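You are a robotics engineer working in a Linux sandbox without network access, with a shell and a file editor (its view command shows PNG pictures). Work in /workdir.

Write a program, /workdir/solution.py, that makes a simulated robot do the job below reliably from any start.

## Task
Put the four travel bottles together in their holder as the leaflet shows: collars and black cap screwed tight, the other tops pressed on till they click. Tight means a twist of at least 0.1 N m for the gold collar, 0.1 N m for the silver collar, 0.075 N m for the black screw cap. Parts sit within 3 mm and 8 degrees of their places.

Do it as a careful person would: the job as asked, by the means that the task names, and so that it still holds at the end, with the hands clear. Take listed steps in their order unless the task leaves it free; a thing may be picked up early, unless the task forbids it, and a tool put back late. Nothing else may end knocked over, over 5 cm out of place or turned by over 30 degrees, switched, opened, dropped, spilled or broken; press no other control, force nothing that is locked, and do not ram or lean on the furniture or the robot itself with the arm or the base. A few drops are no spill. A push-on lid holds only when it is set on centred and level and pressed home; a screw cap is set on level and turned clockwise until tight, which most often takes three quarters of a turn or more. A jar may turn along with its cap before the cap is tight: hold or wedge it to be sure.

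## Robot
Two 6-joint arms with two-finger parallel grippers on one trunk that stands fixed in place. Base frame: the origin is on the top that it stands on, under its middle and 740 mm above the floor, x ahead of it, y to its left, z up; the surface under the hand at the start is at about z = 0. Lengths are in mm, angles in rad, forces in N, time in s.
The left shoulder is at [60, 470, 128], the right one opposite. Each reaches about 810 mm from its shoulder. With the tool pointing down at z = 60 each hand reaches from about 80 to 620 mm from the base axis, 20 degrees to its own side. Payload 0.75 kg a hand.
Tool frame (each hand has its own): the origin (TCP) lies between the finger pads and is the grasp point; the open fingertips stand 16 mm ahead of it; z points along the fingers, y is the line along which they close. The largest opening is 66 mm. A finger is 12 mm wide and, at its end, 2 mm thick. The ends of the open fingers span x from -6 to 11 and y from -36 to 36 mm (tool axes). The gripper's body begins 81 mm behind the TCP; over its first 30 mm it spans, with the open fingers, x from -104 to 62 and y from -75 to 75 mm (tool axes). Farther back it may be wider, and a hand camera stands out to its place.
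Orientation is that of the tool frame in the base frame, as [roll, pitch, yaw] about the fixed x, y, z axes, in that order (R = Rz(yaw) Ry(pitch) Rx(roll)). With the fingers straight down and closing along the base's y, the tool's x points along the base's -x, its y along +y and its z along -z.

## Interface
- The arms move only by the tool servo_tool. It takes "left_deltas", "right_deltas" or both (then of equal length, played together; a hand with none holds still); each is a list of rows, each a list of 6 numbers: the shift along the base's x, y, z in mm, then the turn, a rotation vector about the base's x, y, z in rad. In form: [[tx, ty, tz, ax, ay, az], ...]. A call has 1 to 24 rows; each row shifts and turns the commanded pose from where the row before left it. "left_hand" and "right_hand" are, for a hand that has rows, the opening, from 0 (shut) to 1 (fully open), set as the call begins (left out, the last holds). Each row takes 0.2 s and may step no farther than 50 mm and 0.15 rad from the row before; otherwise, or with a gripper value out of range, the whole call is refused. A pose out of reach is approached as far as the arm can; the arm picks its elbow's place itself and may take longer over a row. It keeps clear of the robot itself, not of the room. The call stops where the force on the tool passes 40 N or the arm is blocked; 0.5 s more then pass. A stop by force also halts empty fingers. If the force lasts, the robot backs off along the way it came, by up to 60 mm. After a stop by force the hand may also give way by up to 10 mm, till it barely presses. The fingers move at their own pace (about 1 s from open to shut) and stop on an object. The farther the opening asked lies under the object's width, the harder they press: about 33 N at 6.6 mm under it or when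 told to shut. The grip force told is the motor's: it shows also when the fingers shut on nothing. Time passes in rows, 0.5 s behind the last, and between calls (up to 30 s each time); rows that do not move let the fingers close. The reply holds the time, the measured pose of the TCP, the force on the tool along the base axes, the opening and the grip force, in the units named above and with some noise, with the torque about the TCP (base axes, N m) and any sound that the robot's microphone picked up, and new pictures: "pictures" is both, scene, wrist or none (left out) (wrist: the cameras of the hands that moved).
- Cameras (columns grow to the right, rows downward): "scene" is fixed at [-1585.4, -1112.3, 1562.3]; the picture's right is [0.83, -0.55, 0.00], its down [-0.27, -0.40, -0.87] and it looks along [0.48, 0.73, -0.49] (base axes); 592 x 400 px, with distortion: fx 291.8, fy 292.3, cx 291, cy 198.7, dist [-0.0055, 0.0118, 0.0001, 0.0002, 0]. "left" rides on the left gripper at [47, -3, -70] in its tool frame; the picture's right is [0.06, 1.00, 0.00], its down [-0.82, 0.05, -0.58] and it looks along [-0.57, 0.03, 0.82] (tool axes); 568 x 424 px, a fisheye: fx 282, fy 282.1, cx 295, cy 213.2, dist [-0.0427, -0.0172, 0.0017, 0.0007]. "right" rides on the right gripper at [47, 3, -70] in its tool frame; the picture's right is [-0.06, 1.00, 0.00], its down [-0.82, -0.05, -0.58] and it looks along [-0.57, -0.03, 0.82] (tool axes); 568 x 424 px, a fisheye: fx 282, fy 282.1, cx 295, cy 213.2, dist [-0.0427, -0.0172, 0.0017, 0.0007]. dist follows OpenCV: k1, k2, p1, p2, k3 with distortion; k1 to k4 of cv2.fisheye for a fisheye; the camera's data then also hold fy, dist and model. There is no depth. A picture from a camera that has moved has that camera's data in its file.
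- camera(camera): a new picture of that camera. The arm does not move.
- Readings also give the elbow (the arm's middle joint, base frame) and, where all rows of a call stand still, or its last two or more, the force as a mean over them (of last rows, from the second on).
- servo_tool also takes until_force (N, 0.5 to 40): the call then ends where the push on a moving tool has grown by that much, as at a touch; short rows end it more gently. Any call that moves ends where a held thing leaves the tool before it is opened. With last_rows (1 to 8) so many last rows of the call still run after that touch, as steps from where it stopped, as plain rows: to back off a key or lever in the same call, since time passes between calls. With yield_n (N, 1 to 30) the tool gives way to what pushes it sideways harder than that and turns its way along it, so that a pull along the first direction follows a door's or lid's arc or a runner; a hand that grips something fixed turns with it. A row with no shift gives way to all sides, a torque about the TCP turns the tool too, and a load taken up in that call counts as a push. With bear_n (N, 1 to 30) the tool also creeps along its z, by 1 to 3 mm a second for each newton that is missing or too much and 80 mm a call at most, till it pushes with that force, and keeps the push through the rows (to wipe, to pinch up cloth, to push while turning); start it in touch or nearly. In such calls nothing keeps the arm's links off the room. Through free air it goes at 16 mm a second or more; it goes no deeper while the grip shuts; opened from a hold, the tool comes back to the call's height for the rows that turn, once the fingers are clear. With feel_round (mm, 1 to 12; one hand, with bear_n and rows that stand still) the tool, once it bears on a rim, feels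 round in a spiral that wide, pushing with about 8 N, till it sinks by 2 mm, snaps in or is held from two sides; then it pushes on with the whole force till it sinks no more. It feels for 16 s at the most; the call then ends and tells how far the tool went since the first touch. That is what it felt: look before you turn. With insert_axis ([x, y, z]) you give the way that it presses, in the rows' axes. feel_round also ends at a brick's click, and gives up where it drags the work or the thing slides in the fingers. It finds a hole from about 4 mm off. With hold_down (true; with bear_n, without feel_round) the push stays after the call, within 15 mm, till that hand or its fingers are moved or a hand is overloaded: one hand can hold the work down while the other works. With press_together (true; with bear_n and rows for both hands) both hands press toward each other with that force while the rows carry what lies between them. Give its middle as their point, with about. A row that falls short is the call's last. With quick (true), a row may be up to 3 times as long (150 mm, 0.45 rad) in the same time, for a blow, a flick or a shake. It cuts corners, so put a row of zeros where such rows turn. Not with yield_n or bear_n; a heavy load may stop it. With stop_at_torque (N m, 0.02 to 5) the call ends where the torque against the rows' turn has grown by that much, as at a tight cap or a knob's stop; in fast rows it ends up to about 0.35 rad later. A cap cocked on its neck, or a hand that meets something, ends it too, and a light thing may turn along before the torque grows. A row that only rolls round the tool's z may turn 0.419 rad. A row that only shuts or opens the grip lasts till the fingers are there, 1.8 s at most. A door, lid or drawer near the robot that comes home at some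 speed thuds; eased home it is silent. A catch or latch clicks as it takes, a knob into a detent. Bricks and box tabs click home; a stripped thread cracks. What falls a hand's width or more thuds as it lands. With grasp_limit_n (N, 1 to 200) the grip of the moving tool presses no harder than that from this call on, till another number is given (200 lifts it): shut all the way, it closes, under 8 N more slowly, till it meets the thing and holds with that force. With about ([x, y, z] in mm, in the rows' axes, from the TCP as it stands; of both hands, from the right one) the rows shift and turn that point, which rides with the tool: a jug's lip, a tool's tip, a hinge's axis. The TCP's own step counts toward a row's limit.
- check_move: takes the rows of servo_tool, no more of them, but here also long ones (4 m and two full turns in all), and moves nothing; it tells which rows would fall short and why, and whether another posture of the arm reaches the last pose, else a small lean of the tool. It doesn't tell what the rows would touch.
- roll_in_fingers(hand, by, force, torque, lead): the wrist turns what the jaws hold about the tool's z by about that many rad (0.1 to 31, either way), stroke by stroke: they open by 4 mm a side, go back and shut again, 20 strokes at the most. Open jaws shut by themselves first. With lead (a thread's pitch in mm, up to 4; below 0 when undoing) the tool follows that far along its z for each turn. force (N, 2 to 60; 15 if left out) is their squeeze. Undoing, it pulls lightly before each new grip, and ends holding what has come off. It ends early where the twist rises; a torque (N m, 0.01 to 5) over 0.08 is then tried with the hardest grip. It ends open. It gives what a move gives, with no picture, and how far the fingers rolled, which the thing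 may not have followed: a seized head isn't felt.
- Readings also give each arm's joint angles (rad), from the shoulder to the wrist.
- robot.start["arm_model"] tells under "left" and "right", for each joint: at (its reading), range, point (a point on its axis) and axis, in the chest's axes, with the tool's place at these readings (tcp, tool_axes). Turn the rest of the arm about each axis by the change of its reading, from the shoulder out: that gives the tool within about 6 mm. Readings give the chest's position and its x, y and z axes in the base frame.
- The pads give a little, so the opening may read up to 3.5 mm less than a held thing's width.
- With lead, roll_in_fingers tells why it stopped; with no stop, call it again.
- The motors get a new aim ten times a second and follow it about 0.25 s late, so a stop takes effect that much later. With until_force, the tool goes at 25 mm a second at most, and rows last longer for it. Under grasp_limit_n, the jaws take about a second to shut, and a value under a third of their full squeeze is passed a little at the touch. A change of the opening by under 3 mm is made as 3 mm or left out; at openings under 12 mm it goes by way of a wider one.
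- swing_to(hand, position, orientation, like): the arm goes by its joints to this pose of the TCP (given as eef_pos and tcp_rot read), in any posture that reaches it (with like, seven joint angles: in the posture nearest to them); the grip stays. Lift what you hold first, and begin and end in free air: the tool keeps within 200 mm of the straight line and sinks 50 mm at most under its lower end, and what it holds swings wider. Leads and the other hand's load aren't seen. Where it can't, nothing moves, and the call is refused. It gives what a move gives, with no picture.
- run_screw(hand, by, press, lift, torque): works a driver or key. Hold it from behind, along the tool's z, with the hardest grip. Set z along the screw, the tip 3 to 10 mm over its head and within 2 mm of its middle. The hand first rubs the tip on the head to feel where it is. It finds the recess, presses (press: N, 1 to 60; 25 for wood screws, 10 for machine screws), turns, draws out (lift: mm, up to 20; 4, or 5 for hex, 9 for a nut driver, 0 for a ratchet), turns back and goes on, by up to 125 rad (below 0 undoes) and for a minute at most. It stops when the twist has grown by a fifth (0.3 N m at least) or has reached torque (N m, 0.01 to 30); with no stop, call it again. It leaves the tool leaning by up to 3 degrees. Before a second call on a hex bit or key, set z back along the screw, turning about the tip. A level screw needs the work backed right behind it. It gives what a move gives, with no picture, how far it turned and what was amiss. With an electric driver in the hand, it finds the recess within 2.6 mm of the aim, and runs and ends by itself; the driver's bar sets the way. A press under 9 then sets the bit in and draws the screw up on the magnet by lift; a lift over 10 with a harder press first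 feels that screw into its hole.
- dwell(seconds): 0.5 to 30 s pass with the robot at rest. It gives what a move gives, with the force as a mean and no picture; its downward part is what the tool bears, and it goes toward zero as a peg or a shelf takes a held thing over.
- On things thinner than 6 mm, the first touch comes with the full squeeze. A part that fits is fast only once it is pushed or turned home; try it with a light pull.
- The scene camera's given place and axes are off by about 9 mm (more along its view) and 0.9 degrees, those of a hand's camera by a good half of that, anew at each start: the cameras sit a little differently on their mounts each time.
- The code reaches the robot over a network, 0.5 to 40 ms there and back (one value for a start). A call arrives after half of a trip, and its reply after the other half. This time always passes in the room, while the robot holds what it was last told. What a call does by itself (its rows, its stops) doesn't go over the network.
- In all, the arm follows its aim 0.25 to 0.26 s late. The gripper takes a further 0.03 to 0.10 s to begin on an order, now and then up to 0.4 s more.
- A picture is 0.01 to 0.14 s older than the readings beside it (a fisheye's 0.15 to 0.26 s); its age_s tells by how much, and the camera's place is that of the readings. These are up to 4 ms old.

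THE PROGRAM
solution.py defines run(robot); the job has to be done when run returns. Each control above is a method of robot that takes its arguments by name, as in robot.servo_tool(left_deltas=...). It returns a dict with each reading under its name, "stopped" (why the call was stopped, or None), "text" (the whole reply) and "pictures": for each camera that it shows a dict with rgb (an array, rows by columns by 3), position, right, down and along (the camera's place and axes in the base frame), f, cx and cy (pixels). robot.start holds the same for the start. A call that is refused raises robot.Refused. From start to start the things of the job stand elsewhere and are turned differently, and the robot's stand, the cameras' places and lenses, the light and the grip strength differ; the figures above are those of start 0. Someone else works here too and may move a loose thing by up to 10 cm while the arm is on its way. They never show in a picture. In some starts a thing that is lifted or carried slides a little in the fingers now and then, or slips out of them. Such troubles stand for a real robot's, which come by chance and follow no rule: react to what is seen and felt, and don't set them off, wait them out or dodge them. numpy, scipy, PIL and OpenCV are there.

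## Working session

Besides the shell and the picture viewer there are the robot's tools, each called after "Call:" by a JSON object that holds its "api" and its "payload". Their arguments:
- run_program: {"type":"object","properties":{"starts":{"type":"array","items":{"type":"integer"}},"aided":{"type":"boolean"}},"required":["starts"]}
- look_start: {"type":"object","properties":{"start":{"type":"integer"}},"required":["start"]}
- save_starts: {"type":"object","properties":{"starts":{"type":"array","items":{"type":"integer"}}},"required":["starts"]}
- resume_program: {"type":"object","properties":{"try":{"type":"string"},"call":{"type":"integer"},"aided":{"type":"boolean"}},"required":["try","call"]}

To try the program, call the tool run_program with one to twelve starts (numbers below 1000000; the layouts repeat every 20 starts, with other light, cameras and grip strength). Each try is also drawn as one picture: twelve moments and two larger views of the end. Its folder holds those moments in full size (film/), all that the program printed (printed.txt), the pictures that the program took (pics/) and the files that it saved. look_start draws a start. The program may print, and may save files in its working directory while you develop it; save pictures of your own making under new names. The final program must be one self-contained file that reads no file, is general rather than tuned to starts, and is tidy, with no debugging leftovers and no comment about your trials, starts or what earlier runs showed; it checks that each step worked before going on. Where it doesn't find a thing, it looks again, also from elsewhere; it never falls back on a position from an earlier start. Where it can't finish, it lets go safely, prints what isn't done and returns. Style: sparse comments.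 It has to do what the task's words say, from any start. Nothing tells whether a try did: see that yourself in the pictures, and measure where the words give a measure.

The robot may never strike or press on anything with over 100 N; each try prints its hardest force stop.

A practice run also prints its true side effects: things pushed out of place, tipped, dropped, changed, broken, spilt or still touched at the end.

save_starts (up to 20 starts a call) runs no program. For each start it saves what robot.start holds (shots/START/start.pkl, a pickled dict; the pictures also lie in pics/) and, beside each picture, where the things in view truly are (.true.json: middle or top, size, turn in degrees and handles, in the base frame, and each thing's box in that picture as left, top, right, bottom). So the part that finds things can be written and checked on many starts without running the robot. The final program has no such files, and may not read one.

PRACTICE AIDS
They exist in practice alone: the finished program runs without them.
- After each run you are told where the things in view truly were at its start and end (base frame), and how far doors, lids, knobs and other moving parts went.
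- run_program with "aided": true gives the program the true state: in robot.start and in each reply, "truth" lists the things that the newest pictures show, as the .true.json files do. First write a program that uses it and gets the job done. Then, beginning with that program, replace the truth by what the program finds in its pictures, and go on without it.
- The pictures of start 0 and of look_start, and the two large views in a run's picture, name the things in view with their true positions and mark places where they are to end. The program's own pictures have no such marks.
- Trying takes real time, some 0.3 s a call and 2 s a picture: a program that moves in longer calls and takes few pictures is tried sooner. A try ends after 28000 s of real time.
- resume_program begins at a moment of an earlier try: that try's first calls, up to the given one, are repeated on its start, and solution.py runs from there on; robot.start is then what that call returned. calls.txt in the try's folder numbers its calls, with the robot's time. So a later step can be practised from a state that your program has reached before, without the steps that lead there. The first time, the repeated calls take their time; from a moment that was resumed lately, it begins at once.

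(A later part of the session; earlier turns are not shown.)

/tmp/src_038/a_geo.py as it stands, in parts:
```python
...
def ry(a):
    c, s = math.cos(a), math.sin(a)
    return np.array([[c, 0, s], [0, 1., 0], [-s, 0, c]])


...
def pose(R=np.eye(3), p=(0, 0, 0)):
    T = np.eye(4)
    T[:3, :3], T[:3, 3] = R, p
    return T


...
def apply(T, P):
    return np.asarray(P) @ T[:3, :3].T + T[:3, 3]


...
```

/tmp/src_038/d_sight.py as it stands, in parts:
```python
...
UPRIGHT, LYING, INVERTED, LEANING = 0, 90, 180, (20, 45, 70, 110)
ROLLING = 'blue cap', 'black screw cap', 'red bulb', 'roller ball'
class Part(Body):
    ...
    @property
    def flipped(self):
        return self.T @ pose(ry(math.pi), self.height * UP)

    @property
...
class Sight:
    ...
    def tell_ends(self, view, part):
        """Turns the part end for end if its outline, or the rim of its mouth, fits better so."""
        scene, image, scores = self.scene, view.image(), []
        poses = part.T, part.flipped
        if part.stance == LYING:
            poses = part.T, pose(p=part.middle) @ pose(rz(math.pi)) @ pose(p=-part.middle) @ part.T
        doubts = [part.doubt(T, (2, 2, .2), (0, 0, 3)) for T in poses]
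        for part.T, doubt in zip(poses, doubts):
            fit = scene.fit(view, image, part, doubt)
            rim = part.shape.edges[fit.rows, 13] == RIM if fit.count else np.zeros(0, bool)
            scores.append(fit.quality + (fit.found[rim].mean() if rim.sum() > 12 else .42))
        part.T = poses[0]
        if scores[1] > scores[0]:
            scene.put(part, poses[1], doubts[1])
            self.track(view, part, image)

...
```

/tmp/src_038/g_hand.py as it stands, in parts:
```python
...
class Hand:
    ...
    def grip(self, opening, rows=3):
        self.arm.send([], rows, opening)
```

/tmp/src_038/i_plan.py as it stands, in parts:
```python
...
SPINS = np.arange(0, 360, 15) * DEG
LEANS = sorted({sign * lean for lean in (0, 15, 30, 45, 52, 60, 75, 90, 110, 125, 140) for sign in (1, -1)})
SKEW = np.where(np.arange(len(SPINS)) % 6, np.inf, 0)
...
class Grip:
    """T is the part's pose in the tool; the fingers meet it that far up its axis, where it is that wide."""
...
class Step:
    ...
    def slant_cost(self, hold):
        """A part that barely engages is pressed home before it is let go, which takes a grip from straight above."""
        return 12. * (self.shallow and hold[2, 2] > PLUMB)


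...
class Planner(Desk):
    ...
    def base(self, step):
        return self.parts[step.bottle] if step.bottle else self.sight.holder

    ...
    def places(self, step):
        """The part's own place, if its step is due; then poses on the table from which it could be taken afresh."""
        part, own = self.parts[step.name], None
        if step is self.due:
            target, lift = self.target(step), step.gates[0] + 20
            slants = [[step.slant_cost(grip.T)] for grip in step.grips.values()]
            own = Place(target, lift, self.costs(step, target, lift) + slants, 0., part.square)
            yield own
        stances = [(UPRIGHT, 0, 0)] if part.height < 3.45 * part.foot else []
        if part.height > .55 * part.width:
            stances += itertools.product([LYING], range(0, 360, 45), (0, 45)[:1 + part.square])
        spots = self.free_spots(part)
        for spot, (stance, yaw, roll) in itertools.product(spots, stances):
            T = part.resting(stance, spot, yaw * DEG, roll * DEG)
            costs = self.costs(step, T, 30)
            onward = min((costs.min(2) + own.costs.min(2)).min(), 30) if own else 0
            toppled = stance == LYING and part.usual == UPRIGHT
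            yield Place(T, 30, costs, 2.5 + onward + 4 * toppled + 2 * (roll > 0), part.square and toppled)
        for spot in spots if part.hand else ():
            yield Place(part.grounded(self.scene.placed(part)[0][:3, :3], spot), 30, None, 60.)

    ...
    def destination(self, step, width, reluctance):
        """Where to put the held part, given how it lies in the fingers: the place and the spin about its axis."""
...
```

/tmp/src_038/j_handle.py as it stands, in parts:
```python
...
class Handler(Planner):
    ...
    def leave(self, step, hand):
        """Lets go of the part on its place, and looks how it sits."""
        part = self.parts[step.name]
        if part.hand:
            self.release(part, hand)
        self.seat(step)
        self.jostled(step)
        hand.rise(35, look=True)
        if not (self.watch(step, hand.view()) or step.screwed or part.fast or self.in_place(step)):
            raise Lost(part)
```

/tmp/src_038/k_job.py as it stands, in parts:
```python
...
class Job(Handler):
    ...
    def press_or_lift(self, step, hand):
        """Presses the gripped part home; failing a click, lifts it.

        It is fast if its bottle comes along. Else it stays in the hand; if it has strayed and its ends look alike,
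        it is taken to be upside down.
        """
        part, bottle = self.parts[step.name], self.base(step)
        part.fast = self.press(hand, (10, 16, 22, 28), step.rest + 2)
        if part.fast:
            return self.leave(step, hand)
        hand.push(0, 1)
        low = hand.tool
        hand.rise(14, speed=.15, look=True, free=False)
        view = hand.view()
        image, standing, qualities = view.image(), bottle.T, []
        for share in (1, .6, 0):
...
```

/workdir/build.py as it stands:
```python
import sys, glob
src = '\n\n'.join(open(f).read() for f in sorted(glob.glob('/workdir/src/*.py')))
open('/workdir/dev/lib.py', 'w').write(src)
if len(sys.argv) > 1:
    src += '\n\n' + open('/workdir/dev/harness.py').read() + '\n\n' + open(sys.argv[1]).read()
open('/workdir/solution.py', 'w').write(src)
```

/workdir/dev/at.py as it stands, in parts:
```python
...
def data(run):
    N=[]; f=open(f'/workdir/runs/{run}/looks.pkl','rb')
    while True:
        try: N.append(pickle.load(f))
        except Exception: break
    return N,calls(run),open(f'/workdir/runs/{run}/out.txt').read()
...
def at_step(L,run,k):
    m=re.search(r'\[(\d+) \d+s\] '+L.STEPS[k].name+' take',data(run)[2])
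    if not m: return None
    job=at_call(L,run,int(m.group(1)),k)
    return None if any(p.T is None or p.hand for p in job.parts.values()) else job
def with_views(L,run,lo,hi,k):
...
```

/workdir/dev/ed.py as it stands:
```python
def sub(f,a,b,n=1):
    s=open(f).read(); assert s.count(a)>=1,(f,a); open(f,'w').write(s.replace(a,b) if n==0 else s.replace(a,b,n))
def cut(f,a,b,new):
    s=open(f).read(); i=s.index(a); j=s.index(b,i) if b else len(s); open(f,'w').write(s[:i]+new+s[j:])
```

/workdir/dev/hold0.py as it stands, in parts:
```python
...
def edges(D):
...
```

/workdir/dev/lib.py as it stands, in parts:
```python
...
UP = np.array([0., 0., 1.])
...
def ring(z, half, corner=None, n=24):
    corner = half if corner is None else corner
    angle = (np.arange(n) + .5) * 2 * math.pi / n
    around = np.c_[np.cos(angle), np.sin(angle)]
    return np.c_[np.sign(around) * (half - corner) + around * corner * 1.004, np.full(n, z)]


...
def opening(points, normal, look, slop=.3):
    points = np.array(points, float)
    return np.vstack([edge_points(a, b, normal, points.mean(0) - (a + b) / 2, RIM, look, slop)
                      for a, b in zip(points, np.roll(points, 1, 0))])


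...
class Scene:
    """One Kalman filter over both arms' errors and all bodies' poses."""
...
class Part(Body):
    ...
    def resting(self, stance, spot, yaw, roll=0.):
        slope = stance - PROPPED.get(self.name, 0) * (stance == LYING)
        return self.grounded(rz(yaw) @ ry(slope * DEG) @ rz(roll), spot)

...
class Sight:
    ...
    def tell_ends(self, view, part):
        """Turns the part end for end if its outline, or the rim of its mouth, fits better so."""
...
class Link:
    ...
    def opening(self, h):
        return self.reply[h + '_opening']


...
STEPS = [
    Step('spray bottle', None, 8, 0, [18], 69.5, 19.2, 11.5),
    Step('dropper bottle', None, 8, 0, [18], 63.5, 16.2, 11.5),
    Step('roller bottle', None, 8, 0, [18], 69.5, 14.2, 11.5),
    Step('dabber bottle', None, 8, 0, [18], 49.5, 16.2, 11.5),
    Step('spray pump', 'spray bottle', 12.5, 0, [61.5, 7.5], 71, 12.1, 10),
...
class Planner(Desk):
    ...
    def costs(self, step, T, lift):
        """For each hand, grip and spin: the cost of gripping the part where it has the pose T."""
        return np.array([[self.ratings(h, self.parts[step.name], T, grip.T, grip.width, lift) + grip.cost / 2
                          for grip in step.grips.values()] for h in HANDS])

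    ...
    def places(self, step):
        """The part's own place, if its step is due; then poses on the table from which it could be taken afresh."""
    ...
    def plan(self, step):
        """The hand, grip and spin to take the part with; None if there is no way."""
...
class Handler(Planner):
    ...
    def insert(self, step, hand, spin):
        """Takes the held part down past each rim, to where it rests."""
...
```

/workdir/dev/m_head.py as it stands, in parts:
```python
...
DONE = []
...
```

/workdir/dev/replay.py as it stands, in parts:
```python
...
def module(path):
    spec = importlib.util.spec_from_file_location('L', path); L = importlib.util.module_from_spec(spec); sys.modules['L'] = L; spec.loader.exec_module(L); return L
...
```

View /tmp/t.png

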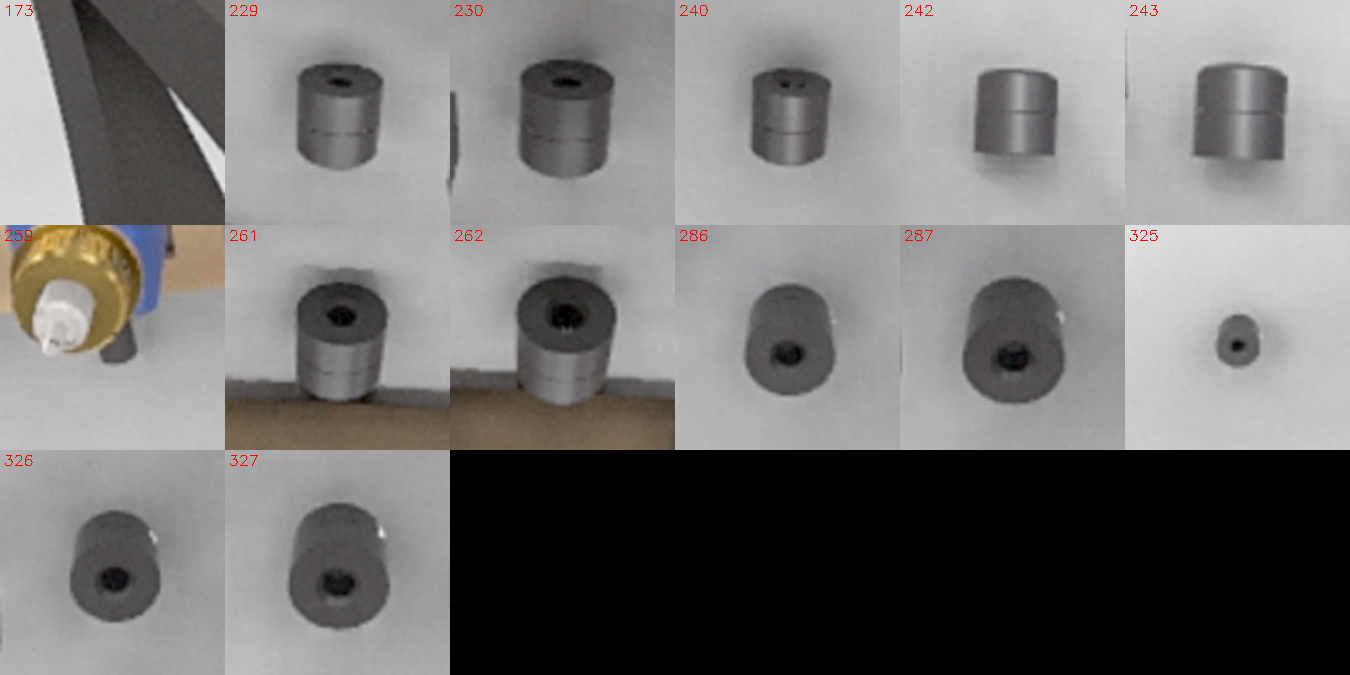

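```bash
cd /workdir && sed -n 22,107p src/b_shapes.py; sed -n 44,70p src/b_things.py; sed -n 60,202p src/c_view.py
```

```text
class Solid:
    """A convex piece. Without a look it only hides and obstructs."""

    def __init__(self, points, look=None, slop=.1):
        points = np.array(points, float)
        hull = ConvexHull(points)
        self.planes = np.unique(hull.equations.round(4), axis=0)
        self.corners, self.volume = points[hull.vertices], hull.volume
        self.centre = (points.min(0) + points.max(0)) / 2
        self.radius = norm(points - self.centre).max()
        self.edges = []
        normals = hull.equations[:, :3]
        for i, k in np.argwhere(hull.neighbors > np.arange(len(normals))[:, None]) if look else ():
            n1, n2 = sorted((normals[i], normals[hull.neighbors[i, k]]), key=lambda n: -n[2])
            if n1 @ n2 < .9999:
                a, b = points[np.delete(hull.simplices[i], k)]
                kind = OUTLINE if look != 'wood' else CREASE if n1[2] > .9 else FOOT
                self.edges.append(edge_points(a, b, n1, n2, kind, look, slop + .3 * (kind == FOOT)))


class Shape:
    def __init__(self, *solids, rims=()):
        self.solids = solids
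        self.edges = np.vstack([np.zeros((0, 16))] + [e for s in solids for e in s.edges] + list(rims))
        self.corners = np.vstack([s.corners for s in solids])
        self.low, self.high = self.corners.min(0), self.corners.max(0)
        self.centre = (self.low + self.high) / 2
        self.bulk = np.average([s.centre for s in solids], 0, [s.volume for s in solids])
        self.radius = norm(self.corners - self.centre).max()

    def distance(self, points):
        return np.min([(points @ s.planes[:, :3].T + s.planes[:, 3]).max(1) for s in self.solids], 0)


def ring(z, half, corner=None, n=24):
    corner = half if corner is None else corner
    angle = (np.arange(n) + .5) * 2 * math.pi / n
    around = np.c_[np.cos(angle), np.sin(angle)]
    return np.c_[np.sign(around) * (half - corner) + around * corner * 1.004, np.full(n, z)]


def turned(look, *rings, n=24, slop=.2):
    return Solid(np.vstack([ring(*r, n=n) for r in rings]), look, slop)


def box(x, y, z, look=None):
    return Solid([(a, b, c) for a in x for b in y for c in z], look)


def opening(points, normal, look, slop=.3):
    points = np.array(points, float)
    return np.vstack([edge_points(a, b, normal, points.mean(0) - (a + b) / 2, RIM, look, slop)
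                      for a, b in zip(points, np.roll(points, 1, 0))])


def square(y, half, z):
    return [(-half, y - half, z), (half, y - half, z), (half, y + half, z), (-half, y + half, z)]


def bottle(look, half, corner, shoulder_z, neck_z, top, neck, height):
    return Shape(turned(look, (0, half - .8, corner - .5), (1, half, corner), (shoulder_z, half, corner),
                        (neck_z, top, corner)),
                 turned(look, (neck_z, neck), (height - 1, neck), (height, neck - .7)))


def finger(side):
    frame = [(-1, 0, 16), (8.8, 0, 16), (-1, 1.5, 16), (8.8, 1.8, 16),
             (-26, 6.8, -52), (-26, 27, -52), (-21, 24, -36), (26, 6.8, -51), (26, 27, -51), (19, 24, -35),
             (-23, 7.4, -58), (24, 7.4, -58), (-23, 27, -58), (24, 27, -58)]
    return Shape(Solid(np.array(frame) * [1, side, 1]), box((-18.5, 18.5), (7.4 * side, 27.5 * side), (-82, -55)))


# Finger edges that the hand's own camera sees against the background: both ends, and the way out of the finger.
JAW_EDGES = np.array([
    [-1.1, -.06, 15.6, -24.06, 6.34, -47.37, -1, 0, 0], [0, -.07, 15.92, 7.5, -.02, 16.02, 0, -1, 1],
    [8.85, 1.97, 15.6, 17.01, 20.2, -25.61, 1, 1, 0], [-18.08, 7.61, -56.62, -18.69, 7.87, -61.58, -1, 0, 0],
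    [6.02, 7.43, -55.71, 14.02, 7.49, -55.7, 0, 0, 1], [10.74, 4.55, -42.96, 15.1, 7.09, -48.26, -1, 0, -1]])


def open_jaws(edges):
    rims = []
    for side in (1, -1):
        for a, b, outward in edges.reshape(-1, 3, 3) * [1, side, 1]:
            apart = np.array([0, side * STROKE / 2, 0])
            rims.append(edge_points(a + apart, b + apart, np.array([1, -side, -1]), outward, RIM, 'black', 0))
    return Shape(box((-1, 1), (-1, 1), (-91, -89)), rims=rims)
SHAPES = {
    'spray bottle': bottle('blue', 18, 5.8, 55.8, 60, 15.2, 9.6, 74),
    'dropper bottle': bottle('green', 15, 4.8, 49.7, 54, 12.2, 8.1, 68),
    'roller bottle': bottle('orange', 12, 3.8, 55.7, 60, 9.2, 7.1, 74),
    'dabber bottle': bottle('magenta', 16, 5.2, 35.7, 40, 13.2, 8.1, 54),
    'blue cap': Shape(turned('blue', (0, 16.85), (45.5, 16.85), (46.1, 16.2)),
                      rims=[opening(ring(0, 14), -UP, 'blue')]),
    'gold collar': Shape(turned('gold', (0, 16.5), (1.8, 16.5)),
                         turned('gold', (1.8, 13.6), (12.8, 13.6), (14.3, 12.5)),
                         rims=[opening(ring(14.3, 6.45), UP, 'gold', .15)]),
    'red bulb': Shape(turned('red', (0, 8.2), (21, 9), (26, 8.7), (30.5, 7.3), (33.3, 4)),
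                      rims=[opening(ring(0, 4.3), -UP, 'red')]),
    'black screw cap': Shape(turned('black', (0, 11), (29.2, 11), (30, 10.2)),
                             rims=[opening(ring(0, 7.7), -UP, 'silver')]),
    'silver collar': Shape(turned('silver', (0, 12), (12.8, 12), (14.3, 11.2), slop=.3),
                           rims=[opening(ring(14.3, 4.6), UP, 'silver', .15)]),
    'spray head': Shape(turned('black', (0, 7), (13.3, 7), (13.9, 6.4))),
    'roller ball': Shape(turned('white', (0, 3.2), (1, 3.9), (8, 3.9), slop=.3),
                         turned('white', (8, 6.9), (16, 6.9), (19.7, 5.2), slop=.3),
                         turned('silver', (19.7, 4), (22, 2.8), (23, 1), slop=.5)),
    'spray pump': Shape(turned('white', (0, 1.55), (41, 1.55), n=12), turned(None, (41, 2), (46, 3.4), (61.5, 4)),
                        turned('white', (61.5, 9), (63, 9)), turned('white', (63, 6.05), (76.4, 6.05)),
                        turned('white', (76.4, 2), (85.3, 2), n=12)),
    'pipette': Shape(turned('white', (0, 1), (8, 3.4), (57.5, 3.4), n=12), turned('white', (57.5, 7.5), (59, 7.5)),
                     turned('white', (59, 4.1), (72.7, 4.1), (73.4, 3.4))),
    'glass stopper': Shape(turned('pink', (0, 1.5), (34, 1.5), n=12), turned(None, (34, 4), (42, 4)),
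                           turned('pink', (42, 7), (46.6, 8.7), (59, 8.6), (72.2, 2.1)))}
        seen &= (level > 85) & (colours.min(2) > .8 * level)
        if seen.sum() < 40:
            self.grey = fallback
            return
        colours, weight = colours[seen], norm(P[seen]) ** -3
        order = np.argsort(colours.sum(1))
        middle = colours[order[np.searchsorted(np.cumsum(weight[order]), weight.sum() / 2)]].sum()
        self.grey = np.median(colours[abs(colours.sum(1) / middle - 1) < .08], 0)

    def image(self):
        return cv2.GaussianBlur(self.rgb.astype(np.float32), (0, 0), .6) / self.grey


def crossings(shape, T, points, margin):
    """For sight lines to `points` (camera frame): the share of the way at which each enters the shape."""
    eye, rays = -T[:3, 3] @ T[:3, :3], points @ T[:3, :3]
    entry, directions = np.full(len(points), np.inf), unit(rays)
    for solid in shape.solids:
        to_centre = solid.centre - eye
        near = np.nonzero(to_centre @ to_centre - (directions @ to_centre) ** 2 < (solid.radius + 2 * margin) ** 2)[0]
        if len(near):
            rate = rays[near] @ solid.planes[:, :3].T + 1e-12
            t = (margin - solid.planes[:, :3] @ eye - solid.planes[:, 3]) / rate
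            first, last = np.where(rate < 0, t, -np.inf).max(1), np.where(rate > 0, t, np.inf).min(1)
            entry[near] = np.minimum(entry[near], np.where((first < last) & (first > 0), first, np.inf))
    return entry


def outline(lens, shape, T, others, held=False):
    """The shape's visible edge points: pixel, normal in the picture, its rate with the pose, row in shape.edges.

    Of a held part, edges against the dark fingers are left out.
    """
    E = shape.edges
    toward = unit(-T[:3, 3] @ T[:3, :3] - E[:, :3])
    f1, f2, kind = (E[:, 6:9] * toward).sum(1), (E[:, 9:12] * toward).sum(1), E[:, 13]
    inner = np.where(kind == RIM, f1 > .25, (kind == CREASE) & (f1 > .1) & (f2 > 0))
    broad = np.maximum(f1, f2) > np.where(kind == FOOT, .35, 0)
    rows = np.nonzero(inner | (kind != RIM) & (f1 * f2 < 0) & broad)[0]
    P = apply(T, E[rows, :3])
    across = cross(E[rows, 3:6], toward[rows])
    pixels = E[rows, 12] * norm(across) * lens.f[0] / norm(P) * lens.shows(lens.project(P))
    tally = np.cumsum(pixels) // max(1.5, pixels.sum() / 260)
    keep = np.diff(tally, prepend=0) > 0
    rows, P, across = rows[keep], P[keep], unit(across[keep])
    E, inner = E[rows], inner[rows]
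    outward = E[:, 9:12] + E[:, 6:9] * np.where(E[:, 13] == RIM, 0, np.where(inner, -1, 1))[:, None]
    across = (across * np.sign((across * outward).sum(1))[:, None]) @ T[:3, :3].T
    keep = crossings(shape, T, P + .3 * across * ~inner[:, None], 0) > np.where(inner, 1 - 4 / norm(P), 9)
    for other, place in others:
        keep &= crossings(other, place, P, .8) > (1.5 if held and other in FINGERS.values() else 1 - 1.5 / norm(P))
    P, across, rows = P[keep], across[keep], rows[keep]
    uv = lens.project(P)
    along = unit(lens.project(P + .1 * E[keep, 3:6] @ T[:3, :3].T) - uv)
    normal = along[:, ::-1] * [1, -1]
    scale = ((lens.project(P + .1 * across) - uv) * normal).sum(1) * 10
    rate = across * abs(scale)[:, None]
    return uv, normal * np.sign(scale)[:, None], np.c_[rate, cross(P - T[:3, 3], rate)], rows, inner[keep]


def probe(image, uv, normal, looks, inner, reach):
    """The likeliest edges along each normal: offsets and weights, and how well the colour inside suits."""
    steps = np.arange(-reach - 2, reach + 2.1, .5)
    line = sample(image, uv[:, None] + steps[:, None] * normal[:, None], cv2.INTER_CUBIC)
    hsv = to_hsv(line)
    like = likeness(hsv, LOOK_TABLE[looks])
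    slope = norm(line[:, 5:-3] - line[:, 3:-5])
    ratio = (hsv[:, :-8, 2] + .02) / (hsv[:, 8:, 2] + .02)
    names = np.array(LOOK_NAMES)[looks][:, None]
    differs = np.maximum((1 - like[:, 8:]) * (names != 'black'), np.select(
        [names == 'black', inner[:, None] | (names == 'wood'), names == 'silver', names == 'white'],
        [ramp(ratio, .85, .62), ramp(ratio, 1.04, 1.14), .8 + 0 * ratio, ramp(ratio, .6, 1.15)], 0))
    like = np.maximum(like, (names == 'gold') * ramp(hsv[..., 2], 1.2, 1.35))
    weight = like[:, :-8] * differs * slope / (slope + .06) * ramp(slope, .015, .04)
    weight *= .4 + .6 * slope / (slope.max(1, keepdims=True) + 1e-6)
    weight[:, 1:-1] *= (slope[:, 1:-1] >= slope[:, :-2]) & (slope[:, 1:-1] > slope[:, 2:])
    i, j = np.arange(len(uv))[:, None], np.argsort(-weight[:, 1:-1], axis=1)[:, :4] + 1
    before, peak, after = slope[i, j - 1], slope[i, j], slope[i, j + 1]
    offset = steps[j + 4] + np.clip(.25 * (before - after) / np.minimum(before - 2 * peak + after, -1e-6), -.5, .5)
    return offset, weight[i, j], like[:, len(steps) // 2 - 4]


def likeliest(offset, weight, J, S):
    """The pose step with most edges behind it, out of a grid along the least known directions; and the grid's pitch."""
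    values, vectors = np.linalg.eigh(S)
    root = vectors * np.sqrt(np.maximum(values, 0))
    _, sizes, directions = np.linalg.svd(J @ root / len(J) ** .5, full_matrices=False)
    counts = np.minimum(2 * (2 * sizes[:3]).astype(int) + 1, (19, 15, 7))
    axes = [np.linspace(-3, 3, n) if n > 1 else [0] for n in counts]
    grid = np.stack(np.meshgrid(*axes), -1).reshape(-1, 3)
    steps, few = grid @ directions[:3] @ root.T, slice(None, None, 1 + len(J) // 70)
    pitch = max(1., sizes[0] / 4, sizes[1] / 3, sizes[2] / 1.5, sizes[3])
    miss = (offset[few] - (steps @ J[few].T)[..., None]) / pitch
    support = (np.sqrt(weight[few]) / (1 + miss ** 2 / 2) ** 2).max(2).mean(1)
    return steps[np.argmax(support - .006 * (grid ** 2).sum(1))], pitch


class Fit:
    """A shape's pose in the camera frame, drawn onto the edges in the picture from a guess with covariance S.

    Besides the pose it allows for blur that widens the outline, and for a small shift and stretch of the picture.
    """

    def __init__(self, lens, image, shape, guess, S, others, held=False):
        self.quality, self.count, self.surprise, self.T = 0., 0, 0., guess
        prior = np.diag(np.r_[np.zeros(6), .35, .25, .25, .002] ** 2)
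        prior[:6, :6] = S
        z, blur = np.zeros(10), None
        for _ in range(6):
            self.T, at = nudged(guess, z), np.r_[z[:6], np.zeros(4)]
            uv, normal, J, rows, inner = outline(lens, shape, self.T, others, held)
            if len(uv) < 12:
                return
            first = blur is None
            if first:
                blur = float(np.clip(np.sqrt(np.percentile((J @ S * J).sum(1), 90)), 1.6, 12))
            slop = np.hypot(.45, shape.edges[rows, 15] * norm(J[:, :3]))
            J = np.c_[J, ~inner, normal, ((uv - lens.c) * normal).sum(1)]
            looks = shape.edges[rows, 14].astype(int)
            if held:
                looks[looks == LOOK_NAMES.index('white')] = LOOK_NAMES.index('silver')
            offset, weight, inside = probe(image, uv, normal, looks, inner, math.ceil(2.5 * blur + 2))
            if first:
                z[:6], pitch = likeliest(offset, weight, J[:, :6], S)
                blur = min(blur, 1.6 * pitch)
            for sigma in np.hypot(np.outer([1, .8, .6, .45], blur), slop):
                miss = (offset - (J @ (z - at))[:, None]) / sigma[:, None]
                w = weight / (1 + miss ** 2 / 6) ** 3.5
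                total = w.sum(1)
                target = (w * offset).sum(1) / (total + 1e-9)
                trust = total / (total + .1) * min(1, 100 / len(uv)) / sigma ** 2
                A, b = (J.T * trust) @ J, J.T @ (trust * target)
                z = prior @ np.linalg.solve(np.eye(10) + A @ prior, b + A @ at)
            if blur <= .8 and abs(J[:, :6] @ (z - at)[:6]).max() < .7:
                break
            blur = max(.8, .45 * blur)
        gain = A[:6, 6:] @ np.linalg.inv(A[6:, 6:] + np.linalg.inv(prior[6:, 6:]))
        self.information, self.pull = A[:6, :6] - gain @ A[6:, :6], b[:6] - gain @ b[6:]
        miss = (offset - (J @ (z - at))[:, None]) / np.hypot(slop, .9)[:, None]
        self.found = (ramp(weight, .03, .2) * np.exp(-.5 * miss ** 2)).max(1)
        self.rows, self.count = rows, len(rows)
        self.quality, self.filled = self.found.mean(), inside.mean()
        self.surprise = float(z[:6] @ np.linalg.solve(S + 1e-8 * np.eye(6), z[:6]))
```

```bash
cd /workdir && python - <<'E'
import sys; sys.path.insert(0,'dev')
from ed import *
sub('src/b_things.py',"(13.3, 7), (13.9, 6.4))),","(13.3, 7), (13.9, 6.4)), rims=[opening(ring(0, 2.3), -UP, 'silver')]),")
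E
python build.py dev/m_head.py; cat > /tmp/h2.py <<'E'
import sys; sys.path.insert(0,'/workdir/dev')
from at import *
import numpy as np, cv2
L=module('/workdir/dev/lib.py')
def test(run,i):
    job,V=with_views(L,run,i,i,2); p=job.parts['spray head']
    if not V or p.T is None or p.hand: return None
    v=V[0]; sc=[]; f0=L.Scene.fit
    def fit(s,*a):
        r=f0(s,*a); rim=p.shape.edges[r.rows,13]==L.RIM if r.count else np.zeros(0,bool); sc.append('%.2f/%d/%.2f'%(r.quality,rim.sum(),r.found[rim].mean() if rim.any() else -1)); return r
    L.Scene.fit=fit; a=p.T[:3,2].copy(); job.sight.tell_ends(v,p); L.Scene.fit=f0
    return bool(a@p.T[:3,2]<0),sc[:2]
for i in (229,230,261,262,286,287,326,327): print(i,test('038_start265',i))
import os
for d in sorted(glob.glob('/workdir/runs/03[578]_*')):
    run=os.path.basename(d); m=re.search(r'\[(\d+) \d+s\] spray head take',open(d+'/out.txt').read())
    if not m: continue
    i=int(m.group(1)); C=data(run)[1]; ids=[k for k in range(i+1,i+8) if C[k][2].get('pictures')][:1]
    print(run,[test(run,k) for k in ids])
E
python /tmp/h2.py
```

```text
229 (True, ['0.96/0/-1.00', '0.89/17/0.74'])
230 (True, ['0.98/0/-1.00', '0.88/19/0.69'])
261 (True, ['0.80/0/-1.00', '0.79/21/0.91'])
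262 (True, ['0.75/0/-1.00', '0.69/23/0.69'])
286 (True, ['0.98/0/-1.00', '0.89/23/0.80'])
287 (True, ['0.98/0/-1.00', '0.87/24/0.75'])
326 (True, ['0.96/0/-1.00', '0.92/23/0.88'])
327 (True, ['0.95/0/-1.00', '0.88/24/0.83'])
035_start220 [(False, ['0.96/0/-1.00', '0.66/13/0.00'])]
035_start221 [(False, ['0.95/0/-1.00', '0.56/22/0.00'])]
035_start222 [(False, ['0.88/0/-1.00', '0.59/22/0.03'])]
035_start224 [(False, ['0.99/0/-1.00', '0.67/20/0.00'])]
035_start225 [(False, ['0.97/0/-1.00', '0.59/24/0.09'])]
035_start229 [(False, ['0.99/0/-1.00', '0.52/22/0.00'])]
035_start231 [(False, ['0.99/0/-1.00', '0.54/20/0.00'])]
035_start233 [(False, ['0.98/0/-1.00', '0.50/23/0.00'])]
035_start234 [(False, ['0.98/0/-1.00', '0.66/20/0.00'])]
035_start235 [(False, ['0.96/0/-1.00', '0.55/24/0.00'])]
035_start237 [(False, ['0.99/0/-1.00', '0.53/21/0.00'])]
037_start228 [(False, ['0.98/0/-1.00', '0.59/20/0.02'])]
037_start240 [(False, ['0.97/0/-1.00', '0.67/13/0.00'])]
037_start243 [(False, ['0.99/0/-1.00', '0.67/20/0.00'])]
037_start246 [(False, ['0.77/0/-1.00', '0.51/22/0.00'])]
037_start247 [(False, ['0.93/0/-1.00', '0.56/21/0.00'])]
037_start248 [(False, ['0.91/0/-1.00', '0.60/22/0.00'])]
037_start250 [(False, ['0.98/0/-1.00', '0.50/23/0.00'])]
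037_start252 [(False, ['0.97/0/-1.00', '0.63/23/0.07'])]
037_start254 [(False, ['0.96/0/-1.00', '0.59/21/0.01'])]
037_start256 [(False, ['0.99/0/-1.00', '0.51/23/0.00'])]
037_start258 [(False, ['0.98/0/-1.00', '0.63/13/0.00'])]
037_start259 [(False, ['0.96/0/-1.00', '0.63/22/0.00'])]
038_start256 [(False, ['0.97/0/-1.00', '0.61/24/0.01'])]
038_start260 [(False, ['0.99/0/-1.00', '0.68/13/0.00'])]
038_start261 [(False, ['0.97/0/-1.00', '0.66/14/0.00'])]
038_start262 [(False, ['0.89/0/-1.00', '0.60/21/0.00'])]
038_start263 [(False, ['0.99/0/-1.00', '0.66/21/0.00'])]
038_start264 [(False, ['0.98/0/-1.00', '0.65/16/0.00'])]
038_start265 [(False, ['0.98/0/-1.00', '0.64/24/0.05'])]
038_start266 [(False, ['0.90/0/-1.00', '0.67/23/0.29'])]
038_start267 [(False, ['0.87/0/-1.00', '0.52/22/0.00'])]
038_start268 [(False, ['0.90/0/-1.00', '0.59/22/0.00'])]
038_start269 [(False, ['0.96/0/-1.00', '0.67/22/0.14'])]
```

```bash
cd /workdir && cat > /tmp/h3.py <<'E'
import sys; sys.path.insert(0,'/workdir/dev')
from at import *
import numpy as np
L=module('/workdir/dev/lib.py')
for k in (11,8,9):
  job=at_step(L,'037_start228',k); st=L.STEPS[k]; p=job.parts[st.name]; keys=list(st.grips); print(st.name,keys)
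  for spot in ((256,317),(150,0),(400,100),(450,-150)):
    p.T=p.resting(180,np.array(spot),0.)
    c=job.costs(st,p.T,33).min((0,2)); print(spot,{k:round(x,1) for k,x in zip(keys,c.tolist()) if np.isfinite(x)}, job.plan(st) is not None)
  best=np.min([pl.costs.min((0,2)) for pl in job.places(st) if abs(pl.T[2,2])<.5] or [[np.inf]*len(keys)],0); print('lying',{k:round(x,1) for k,x in zip(keys,best.tolist()) if np.isfinite(x)})
E
python /tmp/h3.py; grep -n "WRIST_PARTS" -A4 src/b_*.py | head -20
```

```text
spray head [-140, -125, -110, -90, -75, -60, -52, -45, -30, -15, 0, 15, 30, 45, 52, 60, 75, 90, 110, 125, 140]
(256, 317) {-140: 5.1, 140: 2.2} False
(150, 0) {-140: 5.8, 140: 3.2} False
(400, 100) {-140: 5.7, 140: 3.1} False
(450, -150) {} False
lying {-125: 0.9, -110: 0.4, -90: 0.0, -75: 0.5, -60: 1.9, -52: 2.6, -45: 3.2, 52: 1.0, 60: 0.7, 75: 0.2, 90: 0.0, 110: 1.0, 125: 2.4}
gold collar [-75, -60, -52, -45, -30, -15, 0, 15]
(256, 317) {} False
(150, 0) {} False
(400, 100) {} False
(450, -150) {} False
lying {}
silver collar [-140, -125, -110, -90, -75, -60, -52, -45, -30, -15, 0, 15, 30, 45, 52, 60, 75, 90, 110, 125, 140]
(256, 317) {-140: 3.8, 140: 1.9} True
(150, 0) {-140: 4.4, 140: 2.9} True
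(400, 100) {-140: 4.3, 140: 2.8} True
(450, -150) {} False
lying {-125: 0.5, -110: 0.2, -90: 0.0, -75: 0.2, -60: 0.7, -52: 0.9, -45: 1.1, 52: 0.6, 60: 0.4, 75: 0.2, 90: 0.0, 110: 0.4, 125: 0.9, 140: 2.4}
src/b_things.py:3:WRIST_PARTS = Shape(box((-30, 45), (-75, 75), (-112, -80)), box((-104, 62), (-28, 28), (-150, -81)),
src/b_things.py-4-                    box((-35, 35), (-35, 35), (-215, -112)), box((30, 66), (-22, 22), (-90, -64)))
src/b_things.py-5-
src/b_things.py-6-POCKETS = {'spray bottle': (90, 19), 'dropper bottle': (25, 16), 'roller bottle': (-33, 13),
src/b_things.py-7-           'dabber bottle': (-90, 17)}
```

```bash
cd /workdir && grep -n "PROPPED\|^GIVE\|ROLLING\|strayed\|\.sure" src/*.py; sed -n '/^START/,$p' dev/m_fault.py; grep -h "not in the fingers" -B1 -A2 runs/03[0-7]_*/out.txt | grep -v unseen | cut -c1-150 | head -5; for f in runs/0[23][0-9]_*/out.txt; do n=$(grep -c "not in the fingers" $f); i=$(grep -c INJECT $f); [ $n -gt 0 ] && echo -n "$(dirname $f | cut -c6-):$n/$i "; done
```

```text
src/b_things.py:11:PROPPED = {'spray pump': 7, 'pipette': 5}
src/b_things.py:12:GIVE = {'red bulb': 7}
src/d_sight.py:3:ROLLING = 'blue cap', 'black screw cap', 'red bulb', 'roller ball'
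src/d_sight.py:18:        self.strayed = T is not None
src/d_sight.py:19:        self.hint = apply(T, self.shape.centre) if self.strayed else None
src/d_sight.py:20:        self.T, self.hand, self.on, self.fast, self.sure, self.tries = None, None, None, False, False, 0
src/d_sight.py:44:        slope = stance - PROPPED.get(self.name, 0) * (stance == LYING)
src/d_sight.py:67:        self.parts = {name: Part(name, shape, LYING if name in (*ROLLING, *HANGS) else UPRIGHT)
src/i_plan.py:54:        for side in (1, -1) if name in ROLLING else ():
src/k_job.py:19:            part.sure = True
src/k_job.py:100:        if part.name in ROLLING and not part.sure:
src/k_job.py:113:        unsure = part.name in ROLLING and not part.sure
src/k_job.py:116:            part.sure, part.tries = part.sure and not part.tries, 0
src/k_job.py:170:        It is fast if its bottle comes along. Else it stays in the hand; if it has strayed and its ends look alike,
src/k_job.py:194:            if step.shallow and part.strayed:
START = int(_os.getcwd().split('start')[-1]) if 'start' in _os.getcwd() else -1
import os as _os, random as _rnd
START = int(_os.getcwd().split('start')[-1]) if 'start' in _os.getcwd() else -1
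_names = [s.name for s in STEPS]
_r = _rnd.Random(START)
DROPS = {n: _r.choice((0, _r.uniform(.1, 1), _r.uniform(.3, 1))) for n in _names[:4] + [_names[4 + (START * 3 + k * 3) % 10] for k in range(2)]}
DEAF = {_names[6 + START % 2], _names[11 + START % 3]} if START % 4 == 1 else set()
_travel = Hand.travel
def travel(s, goal, opening=None, look=False):
    p = s.held
    if p and p.name in DROPS:
        f = DROPS.pop(p.name); path = s.route(goal, s.opening)
        s.arm.run(path[:max(1, int(f * len(path)))], .75)
        log('INJECT drop', p.name, '%.2f' % f, s.tool[:3, 3].round())
        s.grip(min(STROKE, s.opening + 12), 4); s.grip(0, 6)
        raise Blocked('stopped on the way')
    return _travel(s, goal, opening, look)
Hand.travel = travel
CUR = [None]
_call = Link.call
def call(s, *a, **k):
    r = _call(s, *a, **k)
    if CUR[0] in DEAF and 'snap' in s.heard: s.heard = ''; log('INJECT deaf', CUR[0])
    return r
Link.call = call
_co2 = Job.carry_out
FAILED = set()
def co2(d, st):
    CUR[0] = st.name
    if st.bottle in FAILED: return
    try: return _co2(d, st)
    except Trouble:
        FAILED.add(st.bottle or st.name); log('INJECT go on'); d.withdraw()
Job.carry_out = co2
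run = harness(run)
   STOP 71 servo_tool stopped in row 5 (left hand): the held thing left the tool; the commanded pose is now the measured one
[71 186s] TROUBLE Trouble('not in the fingers') F[ 0  3 -1] M[-0.08  0.08 -0.05] op 0.0 23N
[75 200s]   found dabber bottle 0.84 [113 -46 z16 tilt90] (114 -46 z0 yaw150 tilt90)
[75 200s] dabber bottle take right -45 [113 -46 z16 tilt90] (114 -46 z0 yaw150 tilt90)
--
028_start85:1/0 031_start121:1/0 032_start141:2/11 032_start146:1/7 033_start169:1/0 034_start198:1/0 034_start206:1/0 038_start265:1/1 038_start267:1/1 
```

```bash
cd /workdir && python - <<'E'
import glob,re,os
n=0
for f in sorted(glob.glob('runs/0[23][0-9]_*/out.txt')):
    t=open(f).read()
    if 'INJECT' in t or 'stock' not in t: continue
    n+=1; last=None; ev=[]
    for l in t.splitlines():
        m=re.search(r'\] ([a-z ]+) take',l)
        if m: last=m.group(1)
        if 'left the tool' in l: ev.append(last)
    if ev or 'ALL DONE' not in t: print(f[5:-8],ev,'OK' if 'ALL DONE' in t else 'FAIL '+str(re.findall('FAILED (.*)',t)))
print(n)
E
```

```text
020_start40 [] FAIL ['blue cap']
028_start81 [] FAIL ['black screw cap']
028_start85 ['dropper bottle'] OK
028_start87 ['spray head'] FAIL ['spray head']
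031_start121 ['dabber bottle'] FAIL ['dabber bottle']
031_start94 ['dropper bottle'] FAIL ['dropper bottle']
033_start166 [] FAIL ['spray head']
033_start169 ['dabber bottle'] OK
034_start190 ['dabber bottle'] OK
034_start198 ['dabber bottle'] OK
034_start206 ['roller bottle'] OK
035_start228 [] FAIL ['spray pump']
037_start228 ['red bulb'] OK
037_start256 [] FAIL ['spray head']
83
```

```bash
cd /workdir && python - <<'E'
import sys; sys.path.insert(0,'dev')
from ed import *
f='src/d_sight.py'
sub(f,'''        self.strayed = T is not None
        self.hint = apply(T, self.shape.centre) if self.strayed else None
        self.T, self.hand, self.on, self.fast, self.sure, self.tries = None, None, None, False, False, 0
''','''        self.hint = None if T is None else apply(T, self.shape.centre)
        self.sure = T is None and self.usual == UPRIGHT
        self.T, self.hand, self.on, self.fast, self.tries = None, None, None, False, 0
''')
sub(f,'''    def flipped(self):
        return self.T @ pose(ry(math.pi), self.height * UP)
''','''    def ends_in_doubt(self):
        return self.name in (*ROLLING, 'spray head') and not self.sure
''')
sub(f,"poses = part.T, part.flipped","poses = part.T, part.T @ pose(ry(math.pi), part.height * UP)")
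f='src/k_job.py'
sub(f,"if part.name in ROLLING and not part.sure:","if part.ends_in_doubt:")
sub(f,'''        unsure = part.name in ROLLING and not part.sure
        place, spin = self.destination(step, self.grip.width, 8 * (part.tries + unsure) + step.slant_cost(part.T))
''','''        reluctance = 8 * (part.tries + part.ends_in_doubt) + step.slant_cost(part.T)
        place, spin = self.destination(step, self.grip.width, reluctance)
''')
cut(f,'''        """Presses the gripped part home; failing''','''        part, bottle = self.parts[step.name], self.base(step)
        part.fast''','''        """Presses the gripped part home; failing a click, lifts it. It is fast if its bottle comes along."""
''')
sub(f,'''            if step.shallow and part.strayed:
                part.T = part.flipped
''','')
sub('src/j_handle.py',"or step.screwed or part.fast or self.in_place","or step.screwed or 'snap' in self.link.heard or self.in_place")
f='src/i_plan.py'
sub(f,"125, 140)","125, 135)")
sub(f,'''        for side in (1, -1) if name in ROLLING''','''            if name == 'gold collar' and abs(lean) > 40:
                self.grips['flange', lean] = Grip(R, 1, depth, 2 * shape.high[0], 4.)
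        for side in (1, -1) if name in ROLLING''')
sub(f,'''        if part.height > .55 * part.width:
            stances +=''','''        stances +=''')
sub('src/b_things.py',"'pipette': 5}","'pipette': 5, 'gold collar': -15}")
E
python build.py dev/m_head.py; awk 'length>120' src/*.py; python /tmp/h3.py
```

```text
spray head [-135, -125, -110, -90, -75, -60, -52, -45, -30, -15, 0, 15, 30, 45, 52, 60, 75, 90, 110, 125, 135]
(256, 317) {-135: 6.9} False
(150, 0) {-135: 7.7} False
(400, 100) {-135: 7.6} False
(450, -150) {} False
lying {-125: 0.9, -110: 0.4, -90: 0.0, -75: 0.5, -60: 1.9, -52: 2.6, -45: 3.2, 52: 1.0, 60: 0.7, 75: 0.2, 90: 0.0, 110: 1.0, 125: 2.4, 135: 3.2}
gold collar [('flange', -135), ('flange', -125), ('flange', -110), ('flange', -90), -75, ('flange', -75), -60, ('flange', -60), -52, ('flange', -52), -45, ('flange', -45), -30, -15, 0, 15, ('flange', 45), ('flange', 52), ('flange', 60), ('flange', 75), ('flange', 90), ('flange', 110), ('flange', 125), ('flange', 135)]
(256, 317) {('flange', -135): 3.1, ('flange', 135): 14.1} True
(150, 0) {('flange', -135): 3.9, ('flange', 135): 14.6} True
(400, 100) {('flange', -135): 3.8, ('flange', 135): 15.1} True
(450, -150) {} False
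lying {('flange', -135): 2.4, ('flange', -125): 2.2, ('flange', -110): 2.0, ('flange', -90): 2.2, -75: 0.7, ('flange', -75): 2.7, -60: 1.1, ('flange', -60): 3.1, -52: 9.3, ('flange', -52): 4.8, ('flange', 60): 4.8, ('flange', 75): 2.4, ('flange', 90): 2.2, ('flange', 110): 2.0, ('flange', 125): 2.4, ('flange', 135): 2.7}
silver collar [-135, -125, -110, -90, -75, -60, -52, -45, -30, -15, 0, 15, 30, 45, 52, 60, 75, 90, 110, 125, 135]
(256, 317) {-135: 4.9} False
(150, 0) {-135: 5.7} False
(400, 100) {-135: 5.6} False
(450, -150) {} False
lying {-125: 0.5, -110: 0.2, -90: 0.0, -75: 0.2, -60: 0.7, -52: 0.9, -45: 1.1, 52: 0.6, 60: 0.4, 75: 0.2, 90: 0.0, 110: 0.4, 125: 0.9, 135: 1.1}
```

```bash
cd /workdir && for a in 132 137 138; do sed -i "s/125, 1[34][0-9])/125, $a)/" src/i_plan.py; python build.py dev/m_head.py; python /tmp/h3.py | grep -v "^gold\|^silver\|^spray\|450, \|150, " | sed 's/^lying.*\(.\{40\}\)$/lying ...\1/'; done
```

```text
(256, 317) {-132: 8.2} True
(400, 100) {-132: 9.0} True
lying ..., 90: 0.0, 110: 1.0, 125: 2.4, 132: 3.0}
(256, 317) {('flange', -132): 3.2} True
(400, 100) {('flange', -132): 4.0} True
lying ...lange', 125): 2.4, ('flange', 132): 2.6}
(256, 317) {-132: 6.1} True
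(400, 100) {-132: 7.0} True
lying ..., 90: 0.0, 110: 0.4, 125: 0.9, 132: 1.1}
(256, 317) {-137: 6.2} False
(400, 100) {-137: 6.9} False
lying ..., 90: 0.0, 110: 1.0, 125: 2.4, 137: 3.3}
(256, 317) {('flange', -137): 3.1, ('flange', 137): 3.4} True
(400, 100) {('flange', -137): 3.7, ('flange', 137): 4.4} True
lying ...lange', 125): 2.4, ('flange', 137): 2.8}
(256, 317) {-137: 4.2} False
(400, 100) {-137: 4.9} False
lying ..., 90: 0.0, 110: 0.4, 125: 0.9, 137: 1.2}
(256, 317) {-138: 5.9} False
(400, 100) {-138: 6.5} False
lying ..., 90: 0.0, 110: 1.0, 125: 2.4, 138: 3.5}
(256, 317) {('flange', -138): 3.0, ('flange', 138): 2.7} True
(400, 100) {('flange', -138): 3.6, ('flange', 138): 3.6} True
lying ...lange', 125): 2.4, ('flange', 138): 2.8}
(256, 317) {-138: 4.0} False
(400, 100) {-138: 4.6} False
lying ..., 90: 0.0, 110: 0.4, 125: 0.9, 138: 1.2}
```

```bash
cd /workdir && sed -i "s/125, 1[34][0-9])/125, 132, 140)/" src/i_plan.py && cat src/g_hand.py src/h_desk.py | grep -n "def \|^[A-Z]" ; grep -n "def station" -A8 src/*.py
```

```text
3:PAD = np.array([0, 0, 10.])
6:def through(postures, step=.04):
14:    def __init__(self, link, h, sight, room):
20:    def tool(self):
24:    def opening(self):
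28:    def held(self):
31:    def gap_at(self, q, opening):
35:    def qualms(self, q):
39:    def raised(self, q, by):
49:    def route(self, goal, opening):
74:    def travel(self, goal, opening=None, look=False):
81:    def line_to(self, goal):
90:    def move(self, goal, speed=.35, look=False, **options):
93:    def rise(self, by, **options):
98:    def miss(self, goal, point):
102:    def ease(self, goal, point=PAD, speed=.15, look=False, **options):
112:    def settle(self, goal, point=PAD, within=1., height=1.2, tries=6):
121:    def push(self, force, rows=4, roll=0., line=None, **options):
135:    def view(self):
141:    def grip(self, opening, rows=3):
146:NEAR = [(250, -110, 230, 25, 0), (300, -20, 210, 55, 15), (170, -60, 200, 0, 20), (140, -240, 220, 20, -12),
148:OUTER = [(400, -430, 220, -15, 0), (470, -300, 220, 0, 10), (400, -130, 220, 10, 0), (270, -350, 220, 60, -15),
150:CHANGES = (0, 0, 0, 0, 0), (25, -30, 30, 25, 0), (-15, -20, -25, -20, 5), (0, 0, 50, 0, 0)
151:PARKED = (250, -480, 260, 0, 0)
154:def station(h, x, y, z, heading, tilt):
158:def strain(q):
167:    def __init__(self, robot):
175:    def use(self, h):
181:    def survey(self, stations, change=0):
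194:    def look_at(self, point, headings, distance=130., slopes=(35, 50, 20)):
src/h_desk.py:12:def station(h, x, y, z, heading, tilt):
src/h_desk.py-13-    return ik(h, pose(tool_axes(SIDE[h] * heading * DEG, tilt * DEG), [x, SIDE[h] * y, z]))
src/h_desk.py-14-
src/h_desk.py-15-
src/h_desk.py-16-def strain(q):
src/h_desk.py-17-    """How awkward a posture is."""
src/h_desk.py-18-    wrist = .25 * q[3] ** 2 + ramp(q[4], .7, .15) + .04 * q[5] ** 2
src/h_desk.py-19-    return wrist + 3 * ramp(slack(q), .25, 0) ** 2 + 10 * ramp(base_gap(q), 30, -10)
src/h_desk.py-20-
```

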